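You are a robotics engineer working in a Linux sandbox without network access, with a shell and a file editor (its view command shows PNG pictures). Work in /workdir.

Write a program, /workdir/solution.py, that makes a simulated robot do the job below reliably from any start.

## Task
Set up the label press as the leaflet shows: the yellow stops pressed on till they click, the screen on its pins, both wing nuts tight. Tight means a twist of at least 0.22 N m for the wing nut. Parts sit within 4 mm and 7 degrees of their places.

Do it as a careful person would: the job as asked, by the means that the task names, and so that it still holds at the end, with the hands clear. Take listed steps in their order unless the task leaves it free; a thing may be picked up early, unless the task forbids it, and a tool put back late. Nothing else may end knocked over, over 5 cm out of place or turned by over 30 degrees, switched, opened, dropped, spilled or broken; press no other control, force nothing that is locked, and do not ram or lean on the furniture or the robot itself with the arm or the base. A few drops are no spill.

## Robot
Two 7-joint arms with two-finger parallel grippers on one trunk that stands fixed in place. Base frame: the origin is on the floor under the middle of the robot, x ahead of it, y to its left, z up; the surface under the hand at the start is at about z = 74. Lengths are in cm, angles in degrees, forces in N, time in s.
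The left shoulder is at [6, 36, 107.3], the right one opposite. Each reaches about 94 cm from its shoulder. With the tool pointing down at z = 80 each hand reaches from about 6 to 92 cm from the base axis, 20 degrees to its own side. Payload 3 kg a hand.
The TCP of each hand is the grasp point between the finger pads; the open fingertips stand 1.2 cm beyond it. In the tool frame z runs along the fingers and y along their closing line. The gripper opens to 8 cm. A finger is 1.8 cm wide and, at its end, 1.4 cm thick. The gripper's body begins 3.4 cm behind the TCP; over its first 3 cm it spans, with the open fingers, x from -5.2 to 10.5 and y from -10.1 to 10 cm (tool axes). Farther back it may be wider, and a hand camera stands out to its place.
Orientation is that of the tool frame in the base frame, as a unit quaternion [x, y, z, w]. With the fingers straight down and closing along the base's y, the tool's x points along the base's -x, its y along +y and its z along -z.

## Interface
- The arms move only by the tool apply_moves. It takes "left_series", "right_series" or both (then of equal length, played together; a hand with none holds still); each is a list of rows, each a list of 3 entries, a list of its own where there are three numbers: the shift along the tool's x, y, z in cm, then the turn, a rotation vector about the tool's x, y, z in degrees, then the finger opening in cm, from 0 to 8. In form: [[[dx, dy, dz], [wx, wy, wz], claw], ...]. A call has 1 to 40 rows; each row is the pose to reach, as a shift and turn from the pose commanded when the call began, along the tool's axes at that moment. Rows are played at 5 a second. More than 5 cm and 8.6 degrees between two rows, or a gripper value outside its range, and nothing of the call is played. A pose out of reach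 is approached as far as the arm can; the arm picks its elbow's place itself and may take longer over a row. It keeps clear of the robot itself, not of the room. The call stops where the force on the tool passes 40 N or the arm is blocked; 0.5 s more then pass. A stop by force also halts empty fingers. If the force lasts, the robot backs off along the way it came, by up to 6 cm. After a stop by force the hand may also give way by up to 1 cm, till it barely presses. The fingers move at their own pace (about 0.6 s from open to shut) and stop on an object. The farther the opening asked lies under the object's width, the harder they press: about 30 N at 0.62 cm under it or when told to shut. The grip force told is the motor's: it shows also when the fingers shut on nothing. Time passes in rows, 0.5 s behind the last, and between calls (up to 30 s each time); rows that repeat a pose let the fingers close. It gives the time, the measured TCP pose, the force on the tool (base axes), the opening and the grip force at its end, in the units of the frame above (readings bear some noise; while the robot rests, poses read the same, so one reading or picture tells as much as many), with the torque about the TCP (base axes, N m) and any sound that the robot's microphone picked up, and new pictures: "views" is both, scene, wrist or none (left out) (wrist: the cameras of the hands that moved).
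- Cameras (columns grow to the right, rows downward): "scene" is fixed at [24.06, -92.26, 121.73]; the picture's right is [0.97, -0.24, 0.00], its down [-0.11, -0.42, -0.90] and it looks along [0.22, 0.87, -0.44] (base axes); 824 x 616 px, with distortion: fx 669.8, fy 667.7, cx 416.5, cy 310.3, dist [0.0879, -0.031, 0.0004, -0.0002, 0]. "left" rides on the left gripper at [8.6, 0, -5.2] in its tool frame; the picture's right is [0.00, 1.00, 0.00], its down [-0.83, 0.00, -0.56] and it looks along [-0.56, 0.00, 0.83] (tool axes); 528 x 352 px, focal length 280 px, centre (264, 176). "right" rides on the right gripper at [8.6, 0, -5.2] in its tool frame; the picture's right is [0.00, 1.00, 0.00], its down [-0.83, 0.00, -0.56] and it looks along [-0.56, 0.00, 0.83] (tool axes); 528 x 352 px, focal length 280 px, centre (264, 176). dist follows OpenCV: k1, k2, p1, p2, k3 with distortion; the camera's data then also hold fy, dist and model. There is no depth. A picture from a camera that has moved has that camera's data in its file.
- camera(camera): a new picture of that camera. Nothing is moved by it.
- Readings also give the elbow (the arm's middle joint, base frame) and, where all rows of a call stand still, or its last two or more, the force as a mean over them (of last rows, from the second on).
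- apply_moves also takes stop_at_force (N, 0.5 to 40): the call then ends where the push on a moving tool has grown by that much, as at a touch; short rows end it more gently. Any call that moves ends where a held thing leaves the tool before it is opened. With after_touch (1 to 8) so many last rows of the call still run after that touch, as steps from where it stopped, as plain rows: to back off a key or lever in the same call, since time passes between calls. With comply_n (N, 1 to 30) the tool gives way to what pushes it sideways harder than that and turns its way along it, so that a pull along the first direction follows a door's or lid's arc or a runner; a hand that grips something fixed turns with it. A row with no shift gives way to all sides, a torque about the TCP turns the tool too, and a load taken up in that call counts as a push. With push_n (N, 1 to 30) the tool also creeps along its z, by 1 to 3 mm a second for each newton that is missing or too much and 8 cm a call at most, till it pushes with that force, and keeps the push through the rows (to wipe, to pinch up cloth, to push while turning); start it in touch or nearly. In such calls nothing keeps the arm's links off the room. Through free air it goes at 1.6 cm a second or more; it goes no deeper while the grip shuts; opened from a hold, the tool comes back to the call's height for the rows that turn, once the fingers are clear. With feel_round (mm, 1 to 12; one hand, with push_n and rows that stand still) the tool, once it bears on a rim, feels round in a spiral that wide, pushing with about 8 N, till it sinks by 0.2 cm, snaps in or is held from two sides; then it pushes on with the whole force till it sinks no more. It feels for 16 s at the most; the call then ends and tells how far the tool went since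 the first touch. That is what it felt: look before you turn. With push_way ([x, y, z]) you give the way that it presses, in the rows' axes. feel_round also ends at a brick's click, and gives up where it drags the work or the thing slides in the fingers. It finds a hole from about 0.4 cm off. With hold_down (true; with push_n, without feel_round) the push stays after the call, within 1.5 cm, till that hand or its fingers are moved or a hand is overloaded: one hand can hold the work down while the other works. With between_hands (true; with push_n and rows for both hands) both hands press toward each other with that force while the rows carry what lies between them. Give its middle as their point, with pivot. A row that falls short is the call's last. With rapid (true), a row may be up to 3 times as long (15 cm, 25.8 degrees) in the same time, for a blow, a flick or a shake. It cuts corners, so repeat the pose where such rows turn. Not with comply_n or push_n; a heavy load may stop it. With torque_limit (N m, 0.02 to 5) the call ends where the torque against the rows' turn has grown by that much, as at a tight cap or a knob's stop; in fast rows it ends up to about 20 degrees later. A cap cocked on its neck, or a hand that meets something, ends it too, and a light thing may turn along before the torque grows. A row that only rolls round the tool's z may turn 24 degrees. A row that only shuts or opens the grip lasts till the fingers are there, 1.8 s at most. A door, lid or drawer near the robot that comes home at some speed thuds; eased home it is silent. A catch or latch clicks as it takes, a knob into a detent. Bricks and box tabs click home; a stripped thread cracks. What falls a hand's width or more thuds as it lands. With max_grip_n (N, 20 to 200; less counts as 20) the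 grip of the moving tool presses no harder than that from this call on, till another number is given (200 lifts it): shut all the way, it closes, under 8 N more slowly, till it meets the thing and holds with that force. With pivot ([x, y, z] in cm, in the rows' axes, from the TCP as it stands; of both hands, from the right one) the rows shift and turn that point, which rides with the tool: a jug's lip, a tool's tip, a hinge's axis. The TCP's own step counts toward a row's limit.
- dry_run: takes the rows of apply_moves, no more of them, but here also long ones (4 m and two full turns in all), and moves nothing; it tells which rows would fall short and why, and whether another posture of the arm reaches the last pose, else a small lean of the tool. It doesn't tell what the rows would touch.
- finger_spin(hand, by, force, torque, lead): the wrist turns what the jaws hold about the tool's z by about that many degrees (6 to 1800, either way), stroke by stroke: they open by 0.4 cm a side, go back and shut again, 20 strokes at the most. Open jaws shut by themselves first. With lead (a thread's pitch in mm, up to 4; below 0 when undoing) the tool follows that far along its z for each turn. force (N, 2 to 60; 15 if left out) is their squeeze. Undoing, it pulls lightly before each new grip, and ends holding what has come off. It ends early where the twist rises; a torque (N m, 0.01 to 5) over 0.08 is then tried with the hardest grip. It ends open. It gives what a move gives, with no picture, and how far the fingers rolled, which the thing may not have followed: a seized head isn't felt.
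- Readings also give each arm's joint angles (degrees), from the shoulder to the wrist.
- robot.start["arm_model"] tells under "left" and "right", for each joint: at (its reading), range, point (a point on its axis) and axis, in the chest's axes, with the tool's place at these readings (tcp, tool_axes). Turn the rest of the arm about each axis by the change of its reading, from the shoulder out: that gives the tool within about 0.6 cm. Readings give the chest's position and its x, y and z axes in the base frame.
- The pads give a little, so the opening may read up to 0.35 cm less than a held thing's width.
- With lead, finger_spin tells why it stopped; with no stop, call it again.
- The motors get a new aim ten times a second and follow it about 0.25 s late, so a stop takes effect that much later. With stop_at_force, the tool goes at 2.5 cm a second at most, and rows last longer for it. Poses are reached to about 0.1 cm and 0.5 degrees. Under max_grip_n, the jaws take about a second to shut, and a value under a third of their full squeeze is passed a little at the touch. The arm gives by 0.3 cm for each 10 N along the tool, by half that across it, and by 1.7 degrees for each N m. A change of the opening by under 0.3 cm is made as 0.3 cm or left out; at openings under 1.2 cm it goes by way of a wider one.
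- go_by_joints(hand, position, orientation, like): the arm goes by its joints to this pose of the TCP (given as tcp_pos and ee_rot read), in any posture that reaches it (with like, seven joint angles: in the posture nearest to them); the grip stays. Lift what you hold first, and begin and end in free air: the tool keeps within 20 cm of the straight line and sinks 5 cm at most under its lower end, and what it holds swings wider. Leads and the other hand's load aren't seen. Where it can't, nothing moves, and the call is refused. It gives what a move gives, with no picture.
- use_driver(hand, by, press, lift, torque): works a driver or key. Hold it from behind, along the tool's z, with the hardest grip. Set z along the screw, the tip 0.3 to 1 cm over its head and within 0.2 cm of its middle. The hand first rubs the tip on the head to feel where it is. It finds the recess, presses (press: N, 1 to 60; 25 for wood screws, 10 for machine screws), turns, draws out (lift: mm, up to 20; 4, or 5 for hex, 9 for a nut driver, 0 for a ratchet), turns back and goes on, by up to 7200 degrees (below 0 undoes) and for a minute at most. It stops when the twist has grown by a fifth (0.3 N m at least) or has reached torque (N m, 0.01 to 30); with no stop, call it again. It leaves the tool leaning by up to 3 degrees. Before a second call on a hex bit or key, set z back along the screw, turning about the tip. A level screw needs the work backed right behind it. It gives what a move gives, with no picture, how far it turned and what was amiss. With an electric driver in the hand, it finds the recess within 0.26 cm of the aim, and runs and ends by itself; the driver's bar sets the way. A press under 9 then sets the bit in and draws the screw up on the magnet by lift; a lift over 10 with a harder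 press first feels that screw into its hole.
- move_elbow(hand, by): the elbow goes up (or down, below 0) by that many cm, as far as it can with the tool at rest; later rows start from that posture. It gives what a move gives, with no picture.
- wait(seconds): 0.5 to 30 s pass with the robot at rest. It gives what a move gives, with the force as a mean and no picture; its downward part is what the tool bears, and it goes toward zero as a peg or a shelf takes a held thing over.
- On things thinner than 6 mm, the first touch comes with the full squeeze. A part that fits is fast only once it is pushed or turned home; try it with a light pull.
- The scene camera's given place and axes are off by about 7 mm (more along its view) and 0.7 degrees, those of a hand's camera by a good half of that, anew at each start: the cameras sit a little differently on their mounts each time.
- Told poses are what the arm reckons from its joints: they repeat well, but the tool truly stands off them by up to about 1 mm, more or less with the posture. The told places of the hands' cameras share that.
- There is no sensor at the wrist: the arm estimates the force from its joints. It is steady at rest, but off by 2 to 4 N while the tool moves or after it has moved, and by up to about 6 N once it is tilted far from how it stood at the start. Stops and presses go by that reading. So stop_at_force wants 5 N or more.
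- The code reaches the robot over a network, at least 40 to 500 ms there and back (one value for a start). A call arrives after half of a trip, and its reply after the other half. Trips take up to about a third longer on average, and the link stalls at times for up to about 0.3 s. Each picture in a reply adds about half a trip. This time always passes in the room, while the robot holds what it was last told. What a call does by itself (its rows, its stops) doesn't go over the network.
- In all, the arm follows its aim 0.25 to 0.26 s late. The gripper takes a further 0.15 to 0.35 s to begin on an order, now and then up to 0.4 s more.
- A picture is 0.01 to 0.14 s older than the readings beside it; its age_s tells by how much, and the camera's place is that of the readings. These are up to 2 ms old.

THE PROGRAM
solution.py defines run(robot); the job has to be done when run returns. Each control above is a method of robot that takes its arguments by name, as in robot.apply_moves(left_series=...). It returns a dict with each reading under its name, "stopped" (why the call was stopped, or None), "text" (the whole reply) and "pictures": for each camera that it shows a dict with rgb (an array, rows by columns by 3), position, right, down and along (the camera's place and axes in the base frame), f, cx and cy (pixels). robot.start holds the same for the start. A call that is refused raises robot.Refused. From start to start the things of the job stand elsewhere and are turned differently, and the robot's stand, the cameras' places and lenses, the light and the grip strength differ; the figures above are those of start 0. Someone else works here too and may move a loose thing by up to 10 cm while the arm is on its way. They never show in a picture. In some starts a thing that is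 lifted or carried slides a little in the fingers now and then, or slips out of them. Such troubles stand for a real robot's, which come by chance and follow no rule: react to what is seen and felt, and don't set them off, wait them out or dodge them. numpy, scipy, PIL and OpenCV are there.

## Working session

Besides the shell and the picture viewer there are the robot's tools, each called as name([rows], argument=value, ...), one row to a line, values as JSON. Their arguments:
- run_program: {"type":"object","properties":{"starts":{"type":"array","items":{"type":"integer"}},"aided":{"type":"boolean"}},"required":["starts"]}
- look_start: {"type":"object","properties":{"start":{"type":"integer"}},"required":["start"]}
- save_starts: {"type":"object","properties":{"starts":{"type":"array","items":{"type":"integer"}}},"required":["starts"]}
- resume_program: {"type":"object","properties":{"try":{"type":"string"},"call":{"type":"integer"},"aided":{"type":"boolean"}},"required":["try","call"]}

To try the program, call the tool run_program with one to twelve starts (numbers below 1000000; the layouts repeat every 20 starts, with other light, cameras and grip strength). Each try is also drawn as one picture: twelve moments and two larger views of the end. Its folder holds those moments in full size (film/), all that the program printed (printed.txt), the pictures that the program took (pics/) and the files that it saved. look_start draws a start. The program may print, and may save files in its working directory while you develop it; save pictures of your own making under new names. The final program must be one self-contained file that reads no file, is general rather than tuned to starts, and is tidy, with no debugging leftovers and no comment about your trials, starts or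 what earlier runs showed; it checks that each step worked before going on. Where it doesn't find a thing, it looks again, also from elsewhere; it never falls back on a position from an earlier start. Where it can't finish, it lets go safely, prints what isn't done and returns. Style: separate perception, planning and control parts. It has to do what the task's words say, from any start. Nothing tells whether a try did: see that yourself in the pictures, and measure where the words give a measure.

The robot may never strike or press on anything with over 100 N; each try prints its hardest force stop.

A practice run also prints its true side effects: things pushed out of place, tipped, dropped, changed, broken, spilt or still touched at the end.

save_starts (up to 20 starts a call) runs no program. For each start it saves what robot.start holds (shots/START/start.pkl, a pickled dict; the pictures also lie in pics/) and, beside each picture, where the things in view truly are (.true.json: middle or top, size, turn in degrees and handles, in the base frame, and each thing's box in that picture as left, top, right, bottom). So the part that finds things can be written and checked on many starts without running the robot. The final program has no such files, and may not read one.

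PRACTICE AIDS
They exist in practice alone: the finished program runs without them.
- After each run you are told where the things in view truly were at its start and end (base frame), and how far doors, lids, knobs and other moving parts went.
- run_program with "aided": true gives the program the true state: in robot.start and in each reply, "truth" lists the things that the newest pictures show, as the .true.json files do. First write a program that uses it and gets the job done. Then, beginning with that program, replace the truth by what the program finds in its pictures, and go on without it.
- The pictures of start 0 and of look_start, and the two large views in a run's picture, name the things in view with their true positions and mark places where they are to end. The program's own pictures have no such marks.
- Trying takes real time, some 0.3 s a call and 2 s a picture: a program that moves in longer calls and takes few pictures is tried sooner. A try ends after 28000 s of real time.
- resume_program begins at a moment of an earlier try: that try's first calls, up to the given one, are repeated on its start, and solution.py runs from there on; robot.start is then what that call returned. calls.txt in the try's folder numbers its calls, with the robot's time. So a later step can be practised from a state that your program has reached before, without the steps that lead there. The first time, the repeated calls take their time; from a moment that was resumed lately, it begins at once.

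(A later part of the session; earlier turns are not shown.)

```bash
cd /workdir && cat src/54_fitter.py
```

```text
@dataclass
class Load:
    """A thing in a hand: how it was taken, its pose in the tool frame, and the first picture of it there."""
    thing: Thing
    hold: Hold
    pose: np.ndarray
    view: View


class Fitter:
    """Takes the parts one by one and fits them."""

    HOVER = 6.0
    SEARCH = np.vstack([(0, 0), circle(0.16, 5), circle(0.32, 9)])

    def __init__(self, place):
        self.place, self.scene = place, place.scene
        self.failed, self.load = [], None

    def install(self, seat):
        """Fits one part, with new tries after each setback."""
        trouble = None
        for _ in range(14):
            try:
                if trouble:
                    self.recover(trouble)
                    trouble = None
                if self.advance(seat):
                    return
            except Setback as setback:
                trouble = setback
        raise trouble or Setback(f"the {seat.kind.name} could not be brought to its place")

    def advance(self, seat):
        """Makes the next transfer on the way to filling a seat. True if that filled it."""
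        if not self.scene.loose(seat.kind):
            self.place.find_again(seat.kind)
        transfer = next_transfer(self.scene, self.place.by_readiness(), self.scene.loose(seat.kind),
                                 self.scene.press @ seat.pose, self.failed)
        if transfer is None:
            self.scene.survey(self.place.overlook())
            raise Setback(f"no {seat.kind.name} was found where it can be taken")
        if transfer.thing.kind is STOPS and transfer.thing.certainty < 1 and not transfer.take.grip.rough:
            if self.place.inspect(transfer.thing):
                return False
        self.failed.append(transfer.take)
        self.take(transfer.thing, transfer.take)
        self.failed.pop()
        if transfer.final:
            self.mount(transfer.give, seat)
        else:
            self.set_down(transfer.give)
        return transfer.final

    def recover(self, trouble):
        """Frees the hand, and finds what went astray."""
        lost = trouble if isinstance(trouble, Lost) else None
        if self.load:
            try:
                self.put_away()
            except Lost as slipped:
                lost = slipped
        if lost:
            self.scene.forget(lost.thing)
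            self.place.find_again(lost.thing.kind, lost.around)

    def put_away(self):
        """Sets what is in the hand on a free spot."""
        load, arm = self.load, self.load.hold.arm
        self.check_grip()
        planner = Planner(self.scene, [arm], load.thing)
        hold = planner.put_down(arm, load.hold.grip, arm.pose @ inverse(load.hold.grip.pose))
        load.thing.certainty = 0.0
        self.set_down(hold or load.hold)

    def take(self, thing, hold):
        arm, shape, others = hold.arm, thing.kind.shape, self.scene.bodies(thing)
        thing.pose = before = hold.tool @ inverse(hold.grip.pose)
        arm.opening = hold.opening
        self.place.go(arm, shift(z=self.HOVER) @ hold.tool)
        views = [arm.look()]
        self.place.recheck(thing, views)
        if np.abs(thing.pose - before)[:3, :3].max() > 0.5:
            raise Setback(f"the {thing.kind.name} lies the other way round")
        if arm.lower(shift(z=2.4) @ thing.pose @ hold.grip.pose, 9, slow=0) > 0.4:
            raise Lost(thing)
        views.append(arm.look())
        spin = thing.kind.spin(thing.pose)
        pose, quality = fit_pose(views, shape, thing.pose, freedom(0.3, 0.3, 0.15, yaw=spin), others)
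        log('  pre-grip q', round(quality, 2))
        if quality < Scene.SURE:
            raise Lost(thing)
        feel = 0.25 * (thing.kind is WASHERS)
        if arm.lower(shift(z=-feel) @ pose @ hold.grip.pose, 5) > feel + 0.3:
            arm.release(hold.opening)
            raise Lost(thing)
        arm.set_opening(0)
        view = arm.look()
        miss = carry(inverse(view.tool) @ pose @ hold.grip.pose, (0, 0, 0))
        guess = view.tool @ shift(miss[0], 0, miss[2]) @ inverse(hold.grip.pose)
        pose, quality = fit_pose([view], shape, guess, freedom(0.2, 0.2, yaw=spin / 2), others, (6, 4, 3, 2))
        log('  fit-guess', carry(inverse(view.tool), pose[:3, 3]) - carry(inverse(view.tool), guess[:3, 3]), round(quality, 2))
        held = arm.gap > 0.5 if hold.grip.rough else -0.5 < arm.gap - hold.grip.width < 0.3 and quality > 0.15
        if not held:
            arm.release(hold.opening)
            raise Lost(thing)
        self.load = Load(thing, hold, inverse(view.tool) @ (pose if spin and not hold.grip.rough else guess), view)

    def check_grip(self):
        """Makes sure that the fingers still hold something."""
        load, arm = self.load, self.load.hold.arm
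        if arm.gap < 0.25:
            self.load = None
            raise Lost(load.thing, np.r_[arm.pose[:2, 3], TABLE + 1])

    def carry_to(self, tool):
        """Brings the load to a pose, and takes a picture there."""
        load, arm = self.load, self.load.hold.arm
        try:
            self.place.go(arm, tool, load)
        except Setback:
            arm.read(arm.robot.wait(seconds=1.0))
            self.check_grip()
            raise
        self.check_grip()
        return arm.look()

    def follow_slide(self, view):
        """Compares the load with its first picture."""
        load, shape = self.load, self.load.thing.kind.shape
        first, q0 = pose_in_hand(load.view, shape, load.pose)
        now, q1 = pose_in_hand(view, shape, load.pose)
        log('  slide', carry(now, shape.middle) - carry(first, shape.middle), rotation_vector(now @ inverse(first))[1].round(1), round(q0, 2), round(q1, 2),
            'first', carry(first, shape.middle) - carry(load.pose, shape.middle), rotation_vector(first @ inverse(load.pose))[1].round(1), 'gap', round(view.opening - load.view.opening, 2))
        view.load = [(shape, view.tool @ load.pose)]

    def set_down(self, hold):
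        load, arm = self.load, hold.arm
        tool = shift(z=TABLE - load.thing.kind.shape.bottom(hold.tool @ load.pose)) @ hold.tool
        self.follow_slide(self.carry_to(shift(z=self.HOVER) @ tool))
        short = arm.lower(shift(z=-0.1) @ tool, 5)
        self.check_grip()
        if short > 1.3:
            raise Setback(f"the place for the {load.thing.kind.name} is taken")
        load.thing.pose, self.load = come_to_rest(load.thing.kind, arm.measured @ load.pose, TABLE), None
        arm.release(hold.opening)

    def mount(self, hold, seat):
        load, arm, thing = self.load, hold.arm, self.load.thing
        target = inverse(self.scene.press) @ hold.tool @ inverse(hold.grip.pose)
        if seat.kind is NUTS:
            target = target @ turn(z=arm.kinematics.roll_for(hold.tool) + Wrench.REACH)
        tool = self.scene.press @ target @ inverse(load.pose)
        views = [self.carry_to(shift(z=seat.guided + 5.0) @ tool)]
        self.follow_slide(views[0])
        arm.lower(shift(z=seat.guided + 1.2) @ tool, 9, slow=0)
        self.check_grip()
        views.append(arm.look())
        self.follow_slide(views[1])
        press, quality = fit_pose(views, PRESS, self.scene.press, freedom(0.3, 0.3, 0.2, yaw=0.3), self.scene.bodies(thing)[1:])
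        log('  press', press[:3, 3] - self.scene.press[:3, 3], round(quality, 2))
        tool = press @ target @ inverse(load.pose)
        if not any(self.insert(shift(*offset) @ tool, seat) for offset in self.SEARCH):
            raise Setback(f"the {thing.kind.name} does not go into its place")
        thing.pose, self.load = self.scene.press @ target, None
        if seat.kind is NUTS:
            Wrench(arm, press @ seat.pose).tighten()
        else:
            arm.release(hold.opening)
            self.confirm(thing, arm)
        thing.fitted = True

    def insert(self, tool, seat):
        """One try at bringing the load home. True if it went."""
        arm, above = self.load.hold.arm, shift(z=seat.guided + 0.3) @ tool
        arm.play(path_between(arm.pose, at_height(arm.pose, above[2, 3]), step=0.45) + [above])
        if seat.kind is NUTS:
            arm.lower(tool, 7, seat.guided)
            return Wrench(arm, arm.pose @ self.load.pose).engage()
        arm.heard, short = "", seat.guided + 0.3
        for _ in range(3):
            before, short = short, arm.lower(at_height(arm.pose, tool[2, 3]), 12, seat.guided)
            self.check_grip()
            if short < 0.45:
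                return seat.kind is not STOPS or self.press_home(arm)
            if short > before - 0.05:
                break
        return False

    @staticmethod
    def press_home(arm):
        """Pushes a stop till it clicks."""
        for force in (28, 35):
            if "snap" not in arm.heard:
                arm.lower(shift(z=-1.3) @ arm.measured, force, slow=1.3)
        return "snap" in arm.heard

    def confirm(self, thing, arm):
        """Makes sure by sight that a part stands in its place."""
        views = [arm.look()]
        arm.move(shift(z=4) @ arm.pose)
        views.append(arm.look())
        pose, quality = fit_pose(views, thing.kind.shape, thing.pose, freedom(0.3, 0.3, 0.3), self.scene.bodies(thing), (6, 4, 3, 2))
        log('  confirm', pose[:3, 3] - thing.pose[:3, 3], round(quality, 2))


class Wrench:
    """Turns a wing nut down its stud."""

    REACH = 100.0
    TORQUE = 0.5

    def __init__(self, arm, nut):
        self.arm, self.axis = arm, nut[:3, 3]

    def engage(self):
        """Starts the held nut on its thread. True if a light pull then shows it to be fast."""
        arm = self.arm
        arm.play([shift(z=-0.12) @ arm.measured])
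        jammed = arm.spin(self.axis, 2 * self.REACH, 8, torque_limit=self.TORQUE)
        arm.play([arm.measured])
        start = arm.pose
        fast = arm.play(path_between(start, shift(z=0.5) @ start, step=0.1), stop_at_force=7)
        log('  engage', jammed, bool(fast), arm.measured[2, 3] - start[2, 3], start[2, 3] - self.axis[2])
        if fast and not jammed:
            arm.play([start])
            return True
        arm.spin(self.axis, -self.REACH - arm.kinematics.roll_for(arm.pose), 8)
        return False

    def stroke(self, angle, step):
        """True if the nut's twist stopped the stroke."""
        return "torque" in (self.arm.spin(self.arm.pose[:3, 3], angle, step, torque_limit=self.TORQUE) or "")

    def tighten(self):
        """The open fingers push the wings round, half a turn at a time, till the twist stops them twice in a row."""
        arm, play = self.arm, 67.0
        arm.set_opening(5.4)
        arm.move(tool_pose(self.axis + (0, 0, FINGERTIP + 0.6), tool_yaw(arm.pose)))
        for _ in range(18):
            roll = arm.kinematics.roll_for(arm.pose)
            back = play + 180 * (roll - play > 40)
            arm.spin(arm.pose[:3, 3], -back, 22)
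            arm.set_opening(2.2)
            tight = self.stroke(self.REACH - roll + back, 12) and self.stroke(45, 3)
            log('  stroke', _, round(roll), tight, round(tool_yaw(arm.pose)))
            if tight:
                return arm.release(3.2)
            arm.set_opening(5.4)
            play = 20.0
        arm.release(5.4)
        raise Setback("the wing nut does not get tight")
```

```bash
cd /workdir && cat src/40_planning.py src/42_planner.py src/44_routes.py
```

```text
# ======================================================================================
# Planning
# ======================================================================================

def tool_yaw(pose):
    return heading([pose[..., 1, 1] - pose[..., 0, 0], -pose[..., 1, 0] - pose[..., 0, 1]])


def split_turn(pose):
    """A tool's orientation as a heading and, after it, a lean (a level rotation vector)."""
    yaw = tool_yaw(pose)
    return yaw, rotation_vector(turn(z=-yaw) @ pose @ inverse(DOWN))


def tool_pose(position, yaw=0.0, pitch=0.0, roll=0.0):
    """The fingers point down and the camera looks along the heading. Pitch raises the camera's side."""
    return flat_pose(*position, yaw) @ turn(roll, pitch) @ DOWN


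def viewing_pose(target, distance, yaw=0.0, pitch=0.0):
    """The tool's pose that has the target in the middle of its camera's picture."""
    return tool_pose(target, yaw, pitch) @ turn(*rotation_vector(MOUNT)) @ shift(z=-distance) @ inverse(MOUNT)


def path_between(start, goal, yaw_change=None, step=4.0, swing=7.5):
    """Poses along a straight way, easing in and out."""
    (yaw, lean), (goal_yaw, goal_lean) = split_turn(start), split_turn(goal)
    yaw_change = wrap(goal_yaw - yaw) if yaw_change is None else yaw_change
    way = goal[:3, 3] - start[:3, 3]
    rows = max(np.linalg.norm(way) / step, np.hypot(yaw_change, 1.3 * np.linalg.norm(goal_lean - lean)) / swing)
    count = int(np.ceil(rows + 1e-6))
    speeds = np.ones(count) if count < 3 else np.r_[0.35, 0.7, np.ones(count - 2), 0.7, 0.35]
    return [tool_pose(start[:3, 3] + share * way, yaw + share * yaw_change) @ DOWN @ turn(*(lean + share * (goal_lean - lean))) @ DOWN
            for share in np.cumsum(speeds) / speeds.sum()]


class Kinematics:
    """An arm's joints. It works on many postures at once."""

    def __init__(self, model, chest):
        self.rest = np.array(model["at"], float)
        self.low, self.high = np.array(model["range"], float).T
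        self.points = carry(chest, model["point"])
        self.axes = unit(np.array(model["axis"], float) @ chest[:3, :3].T)
        tool = shift(*model["tcp"])
        tool[:3, :3] = Rotation.from_matrix(np.array(model["tool_axes"], float).T).as_matrix()
        self.tool = chest @ tool
        self.shoulder = self.points[0]
        self.cross = np.cross(np.eye(3), self.axes[:, None])

    def links(self, joints):
        """How far each link has moved from its rest, as poses."""
        angles = np.radians(joints - self.rest)[..., None, None]
        turns = np.eye(3) + np.sin(angles) * self.cross + (1 - np.cos(angles)) * self.cross @ self.cross
        links = np.tile(np.eye(4), (len(joints), 7, 1, 1))
        links[..., :3, :3] = turns
        links[..., :3, 3] = self.points - (turns @ self.points[..., None])[..., 0]
        for joint in range(1, 7):
            links[:, joint] = links[:, joint - 1] @ links[:, joint]
        return links

    def bearing(self, pose):
        return heading((pose[..., :3, 3] - self.shoulder).T)

    def roll_for(self, pose):
        """The last joint's angle for this pose's heading with the tool pointing down."""
        change = tool_yaw(pose) - tool_yaw(self.tool) - self.bearing(pose) + self.bearing(self.tool)
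        middle = (self.low[6] + self.high[6]) / 2
        return middle + wrap(self.rest[6] + change * np.sign(self.axes[6, 2]) - middle)

    def yaw_change(self, start, goal):
        """The turn between two poses that keeps the last joint clear of its ends."""
        rolled = (self.roll_for(goal) - self.roll_for(start)) * np.sign(self.axes[6, 2])
        return rolled + self.bearing(goal) - self.bearing(start)

    def postures(self, poses):
        """Elbow-up joint angles for these poses, and the room (degrees) that each leaves to the joints' ends."""
        poses = np.array(poses)
        joints = np.tile([0, 15, 0, 120, 0, 45, 0.0], (len(poses), 1))
        joints[:, 0] = self.bearing(poses) * np.sign(self.axes[0, 2])
        joints[:, 6] = self.roll_for(poses)
        ease = np.array([1, 1, 0.3, 1, 1, 1, 1])
        for _ in range(24):
            links = self.links(joints)
            tools = links[:, 6] @ self.tool
            axes = (links[..., :3, :3] @ self.axes[..., None])[..., 0]
            points = (links[..., :3, :3] @ self.points[..., None])[..., 0] + links[..., :3, 3]
            twist = Rotation.from_matrix(poses[:, :3, :3] @ tools[:, :3, :3].transpose(0, 2, 1)).as_rotvec()
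            error = np.c_[(poses[:, :3, 3] - tools[:, :3, 3]) / 30, twist]
            jacobian = np.concatenate([np.cross(axes, tools[:, None, :3, 3] - points) / 30, axes], axis=2)
            eased = jacobian * ease[:, None]
            gram = jacobian.transpose(0, 2, 1) @ eased + 0.002 * np.eye(6)
            step = np.degrees(eased @ np.linalg.solve(gram, error[..., None]))[..., 0]
            joints += step / np.maximum(1, np.abs(step).max(1, keepdims=True) / 15)
            joints[:, 3] = np.maximum(joints[:, 3], 28)
        room = np.minimum(joints - self.low, self.high - joints).min(1)
        room = np.minimum(room, 2 * (joints[:, 3] - 28))
        return joints, np.where(np.linalg.norm(error, axis=1) < 0.015, room, -1.0)



# ---- Room for the hand ----

HAND_SKIN, WRIST_SKIN = HAND.skin(1.05), WRIST.skin(3.0)
BALL = unit(np.array([way for way in itertools.product((-1, -0.4, 0.4, 1), (-1, -0.4, 0.4, 1), (-1, 0))]))


@lru_cache(None)
def finger_skin(opening):
    return fingers(opening).skin(0.45)


def spread_over(poses, points):
    """The same points carried by each of many poses."""
    return points @ poses[:, :3, :3].transpose(0, 2, 1) + poses[:, None, :3, 3]


class Relief:
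    """The heights of all that stands on the table, widened by several margins."""

    CELL = 0.15
    MARGINS = (0.15, 0.45, 0.9, 1.5)
    COSTS = (12.0, 4.0, 1.0, 0.0)

    def __init__(self, scene, *left_out):
        self.low = scene.low
        self.size = ((scene.high - scene.low) / self.CELL).astype(int)
        heights = np.full(self.size, TABLE, np.float32)
        for shape, pose in scene.bodies(*left_out) + scene.clutter:
            for solid in shape.solids:
                self.add(heights, solid, pose)
        sizes = [2 * round(margin / self.CELL) + 1 for margin in self.MARGINS]
        self.levels = [cv2.dilate(heights, cv2.getStructuringElement(cv2.MORPH_ELLIPSE, (size, size))) for size in sizes]

    def cells(self, points):
        return np.clip(((points[..., :2] - self.low) / self.CELL + 0.5).astype(int), 0, self.size - 1)

    def add(self, heights, solid, pose):
        corners = self.cells(carry(pose, solid.corners))
        window = tuple(slice(low, high + 1) for low, high in zip(corners.min(0), corners.max(0)))
        points = self.low + self.CELL * np.moveaxis(np.mgrid[window], 0, 2)
        normals = solid.normals @ pose[:3, :3].T
        rise = np.where(np.abs(normals[:, 2]) < 1e-6, 1e-6, normals[:, 2])
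        crossings = (solid.offsets + normals @ pose[:3, 3] - points @ normals[:, :2].T) / rise
        top, bottom = crossings[..., rise > 0].min(2), crossings[..., rise < 0].max(2)
        heights[window] = np.maximum(heights[window], np.where(top >= bottom, top, TABLE))

    def gaps(self, points, levels=slice(None)):
        """For each margin, the least height of each set of points over what lies under them."""
        cells = self.cells(points) @ (self.size[1], 1)
        return np.array([(points[..., 2] - level.take(cells)).min(-1) for level in self.levels[levels]])

    def crowding(self, tools, openings):
        """What it costs to come down to each of these poses: nothing in the open, endless where the hand would strike."""
        body = self.gaps(spread_over(tools, HAND_SKIN), slice(1, None)) > 0.15
        body = body[[0, 0, 1, 2]] & (self.gaps(spread_over(tools, WRIST_SKIN), slice(3, None)) > 0.7)
        clear = [body & (self.gaps(spread_over(tools, finger_skin(round(opening, 1)))) > -0.03) for opening in openings]
        return np.where(clear, np.array(self.COSTS)[:, None], np.inf).min(1)

    def rise_for(self, tools, opening, load=()):
        """How far these poses have to be raised to pass over everything."""
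        points = np.vstack([finger_skin(round(opening, 1))[::4], HAND_SKIN, WRIST_SKIN] + [carry(pose, shape.skin(1.0)) for shape, pose in load])
        return -self.gaps(spread_over(np.array(tools), points), slice(3, None)).min()


def strain(kinematics, relief, tools):
    """What it costs the arm to stand at each of these poses."""
    joints, room = kinematics.postures(np.vstack([tools, shift(z=7) @ tools]))
    links, room = kinematics.links(joints[:len(tools)]), room.reshape(2, -1).min(0)
    elbow, wrist = [spread_over(links[:, joint], kinematics.points[joint][None]) for joint in (3, 5)]
    centres = np.concatenate([spread_over(tools, np.array([[0, 0, -20.0]])), wrist, 0.7 * wrist + 0.3 * elbow], axis=1)
    clear = relief.gaps((centres[:, :, None] + 6.5 * BALL).reshape(len(tools), -1, 3), slice(3, None))[0] > 1
    return np.where(clear & (room > 3), np.maximum(0, 20 - room) ** 2 / 20, np.inf)


# ---- Ways to bring a thing to its seat ----

@dataclass
class Hold:
    """An arm's grip on a thing at one place."""
    arm: object
    grip: Grip
    tool: np.ndarray
    opening: float
    cost: float


@dataclass
class Transfer:
    thing: Thing
    take: Hold
    give: Hold
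    final: bool


def tool_poses(kind, pose, grip):
    """The ways to make a grip on a thing at this pose, with the hand above it and the fingers side by side."""
    tools = pose @ kind.turns[:1 if grip.rough else None] @ grip.pose
    tools = tools[tools[:, 2, 2] < -np.cos(np.radians(63))]
    skew = np.abs(tools[:, 2, 1])
    return tools[skew < min(0.45, skew.min(initial=1) + 0.1)]


def eased(tools, grip, shape):
    """Slanted poses made a little more upright: a thing that is set down so tips onto its base by itself."""
    for tool in tools:
        pitch = split_turn(tool)[1][1]
        lean = tool @ turn(y=-np.sign(pitch) * np.clip(abs(pitch) - 27, 0, 5))
        yield shift(z=shape.bottom(tool @ inverse(grip.pose)) - shape.bottom(lean @ inverse(grip.pose))) @ lean


def rough_grips(thing):
    """Grips from above at any heading. The thing may turn in them, so they only serve to bring it into the open."""
    shape, grips = thing.kind.shape, []
    skin, tip = carry(thing.pose, shape.skin(0.15)), shift(z=FINGERTIP)
    low, high = skin[:, 2].min(), skin[:, 2].max()
    for yaw, aside, pitch in itertools.product(range(0, 360, 15), (0, 0.4, -0.4), (0, 20, -20)):
        height = max(low + 0.12, high - 1.4) + 0.3 * bool(pitch)
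        tool = tool_pose((*thing.middle[:2], height), yaw, pitch) @ shift(x=aside) @ inverse(tip)
        points = carry(inverse(tool), skin)
        points = points[(np.abs(points[:, 0]) < 1.0) & (points[:, 2] < FINGERTIP + 0.1)]
        first, last = points[points[:, 1].argmin()], points[points[:, 1].argmax()]
        width, skew = last[1] - first[1], abs(last[0] - first[0])
        if width < 7:
            pose = inverse(thing.pose) @ tool @ shift(y=(first[1] + last[1]) / 2)
            grips.append(Grip(pose, width, 10 * abs(aside) + 0.3 * abs(pitch) + 5 * skew / width, rough=True))
    return grips


def least_costs(holds, further=lambda way: 0.0):
    """For each place, the cost of its best hold and of all that follows on that."""
    costs = {}
    for (place, *way), hold in holds.items():
        costs[place] = min(costs.get(place, np.inf), hold.cost + further(tuple(way)))
    return costs


class Planner:
    """Plans the moves of one thing. It may be set down on the way, to be turned over or to change hands."""

    TRANSFER_COST = 14.0
    SPARES, SPARE_COSTS = np.array([1.6, 0.8, 0.45]), np.array([0.0, 2.0, 8.0])

    def __init__(self, scene, arms, thing, failed=(), ignored=None):
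        self.scene, self.arms, self.thing, self.kind, self.failed = scene, arms, thing, thing.kind, failed
        self.relief = Relief(scene, thing, ignored)

    def holds(self, poses, grips, giving=False):
        """The best hold on the thing for each pose, arm and grip."""
        best = {}
        for number, grip in enumerate(grips):
            options = [(place, tool) for place, pose in enumerate(poses) for tool in tool_poses(self.kind, pose, grip)]
            if not options:
                continue
            places, tools = map(np.array, zip(*options))
            if giving:
                tools = np.array(list(eased(tools, grip, self.kind.shape)))
            openings = np.minimum(8, grip.width + self.SPARES)
            costs = self.relief.crowding(tools, openings) + self.SPARE_COSTS[:, None]
            free = np.isfinite(costs.min(0))
            if not free.any():
                continue
            places, tools, costs = places[free], tools[free], costs[:, free]
            for arm in self.arms:
                totals = costs.min(0) + grip.cost + strain(arm.kinematics, self.relief, tools) + self.mistrust(arm, tools)
                for index in np.argsort(-totals)[np.isinf(totals).sum():]:
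                    opening = openings[costs[:, index].argmin()]
                    best[places[index], arm, number] = Hold(arm, grip, tools[index], opening, totals[index])
        return best

    def mistrust(self, arm, tools):
        """Poses like those that went wrong cost more, and so does a camera that looks back at the robot."""
        costs = 0.3 * tools[:, 0, 0] + 0.3
        for hold in self.failed:
            near = np.linalg.norm(tools[:, :3, 3] - hold.tool[:3, 3], axis=1) < 2
            costs = costs + 15 * (hold.arm is arm) * near * (np.abs(tools - hold.tool)[:, :3, :3].max((1, 2)) < 0.4)
        return costs

    def spots(self, count, avoided=None):
        """Roomy places on the bare table, well apart and not far from the press."""
        points = self.scene.bare
        taken = np.uint8(self.relief.levels[0] < TABLE + 0.05)
        room = cv2.distanceTransform(taken, cv2.DIST_L2, 3)[tuple(self.relief.cells(points).T)] * Relief.CELL
        room = np.minimum(room, [self.scene.margin(point) - 2 for point in points]) - self.kind.shape.radius
        merit = np.minimum(room, 5) - 0.07 * np.linalg.norm(points - self.scene.press[:2, 3], axis=1)
        merit = np.where(room > 1.2, merit - 0.04 * np.linalg.norm(points - self.thing.pose[:2, 3], axis=1), -np.inf)
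        if avoided is not None:
            merit[np.linalg.norm(points - avoided.middle[:2], axis=1) < 18] = -np.inf
        spots = []
        while len(spots) < count and np.isfinite(merit.max()):
            spots.append(points[merit.argmax()])
            merit[np.linalg.norm(points - spots[-1], axis=1) < 11] = -np.inf
        return spots

    def stations(self, count):
        """Poses at which the thing may be set down."""
        poses = []
        for spot, stance in itertools.product(self.spots(count), self.kind.stances):
            if stance.steady and not (stance.pose[2, 2] < -0.9):
                yaws = range(0, 360, 30) if stance.span else [0]
                poses += [flat_pose(*spot, TABLE, yaw) @ stance.pose for yaw in yaws]
        return poses

    def toward(self, goal):
        """The next transfer on the cheapest way to the goal, or None."""
        start, finish = [self.holds([pose], self.kind.grips) for pose in (self.thing.pose, goal)]
        for hold in finish.values():
            if hold.tool[2, 2] > -0.99:
                hold.cost += np.inf if self.kind is NUTS else 25 + 50 * (hold.tool[2, 2] > -0.9)
        if not start or not finish:
            return None
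        least = min(hold.cost for hold in start.values()) + min(hold.cost for hold in finish.values())
        for count, extra in ((0, 12), (2, 45), (8, np.inf)):
            cost, transfer = self.cheapest(start, finish, self.stations(count))
            if cost < least + extra:
                return transfer
        return None

    def cheapest(self, start, finish, stations):
        takes, gives = [self.holds(stations, self.kind.grips, giving) for giving in (False, True)]
        onward = {key[1:]: (hold.cost, hold, True) for key, hold in finish.items()}
        for _ in range(3):
            values = least_costs(takes, lambda way: onward.get(way, [np.inf])[0])
            for (place, *way), hold in gives.items():
                cost = hold.cost + self.TRANSFER_COST + values.get(place, np.inf)
                if cost < onward.get(tuple(way), [np.inf])[0]:
                    onward[tuple(way)] = cost, hold, False
        ways = [(hold.cost + onward[key[1:]][0], hold, *onward[key[1:]][1:]) for key, hold in start.items() if key[1:] in onward]
        cost, *transfer = min(ways, key=lambda way: way[0], default=[np.inf])
        return cost, Transfer(self.thing, *transfer) if transfer else None

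    def takes(self):
        """Holds on the thing where it is, the best first; rough ones if there are no others."""
        holds = self.holds([self.thing.pose], self.kind.grips) or self.holds([self.thing.pose], rough_grips(self.thing))
        return sorted(holds.values(), key=lambda hold: hold.cost)

    def put_down(self, arm, grip, pose, avoided=None):
        """The best hold for setting the thing on a free spot, the same way up as at this pose and easy to take again; or None."""
        stance = come_to_rest(self.kind, shift(*-pose[:2, 3]) @ pose, 0.0)
        poses = [flat_pose(*spot, TABLE, yaw) @ stance for spot in self.spots(5, avoided) for yaw in range(0, 360, 30)]
        onward = least_costs(self.holds(poses, self.kind.grips))
        ways = [(hold.cost + onward.get(place, 100) + 0.03 * np.linalg.norm(hold.tool[:3, 3] - pose[:3, 3]), hold)
                for (place, *_), hold in self.holds(poses, [grip]).items() if hold.arm is arm]
        return min(ways, key=lambda way: way[0], default=(np.inf, None))[1]

    def aside(self, avoided=None):
        """A transfer to a free spot, or None."""
        for take in self.takes()[:8]:
            give = self.put_down(take.arm, take.grip, self.thing.pose, avoided)
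            if give:
                return Transfer(self.thing, take, give, False)
        return None


def next_transfer(scene, arms, things, goal, failed):
    """What to move so that one of these things gets to the goal: itself if it can be, else what is in its way."""
    for choose in (lambda planner: planner.toward(goal), Planner.aside):
        for thing in things:
            transfer = choose(Planner(scene, arms, thing, failed))
            if transfer:
                return transfer
    for thing in things:
        for other in scene.neighbours(thing, 14):
            if Planner(scene, arms, thing, failed, other).takes():
                transfer = Planner(scene, arms, other, failed).aside(thing)
                if transfer:
                    return transfer
    return None


# ---- Routes and vantage points ----

def at_height(pose, height):
    return shift(z=height - pose[2, 3]) @ pose


def route(kinematics, relief, start, goal, opening, load=(), clearance=2.0):
    """Poses from start to goal: up, over everything with the fingers pointing down, and down again."""
    height = max(start[2, 3], goal[2, 3])
    first, last = at_height(start, height), at_height(goal, height)
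    stops = [first, last]
    if abs(kinematics.yaw_change(first, last)) > 40 or np.linalg.norm(first[:2, 3] - last[:2, 3]) > 20:
        stops[1:1] = [tool_pose(pose[:3, 3], tool_yaw(pose)) for pose in (first, last)]
    across = [pose for a, b in zip(stops, stops[1:]) for pose in path_between(a, b, kinematics.yaw_change(a, b), 3.4)]
    nearest = min(37.0, *(np.linalg.norm(pose[:2, 3] - kinematics.shoulder[:2]) for pose in stops))
    for pose in across:
        away = pose[:2, 3] - kinematics.shoulder[:2]
        pose[:2, 3] += unit(away) * max(0, nearest - np.linalg.norm(away))
    lift = shift(z=max(0, relief.rise_for([first] + across, opening, load) + clearance))
    return path_between(start, lift @ first) + [lift @ pose for pose in across] + path_between(lift @ last, goal)


def vantage(scene, arms, target, yaws, distance, pitches):
    """The easiest arm and pose for a clear look at a point, or None. What is named first is preferred."""
    relief, best = Relief(scene), (np.inf, None)
    choices = list(itertools.product(enumerate(yaws), enumerate(pitches), enumerate((distance, distance + 6))))
    tools = np.array([viewing_pose(target, away, yaw, pitch) for (_, yaw), (_, pitch), (_, away) in choices])
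    costs = np.array([0.5 * a + 2 * b + 3 * c for (a, _), (b, _), (c, _) in choices])
    costs += relief.crowding(shift(z=-2) @ tools, [8.0])[0]
    costs += [20 * any(shape.hides(carry(inverse(pose), [target]), carry(inverse(pose) @ tool, MOUNT[:3, 3]))[0]
                       for shape, pose in scene.bodies() if shape.distance(carry(inverse(pose), target)) > 0) for tool in tools]
    for rank, arm in enumerate(arms):
        totals = costs + strain(arm.kinematics, relief, tools) + 4 * rank
        if totals.min() < best[0]:
            best = totals.min(), (arm, tools[totals.argmin()])
    return best[1]
```

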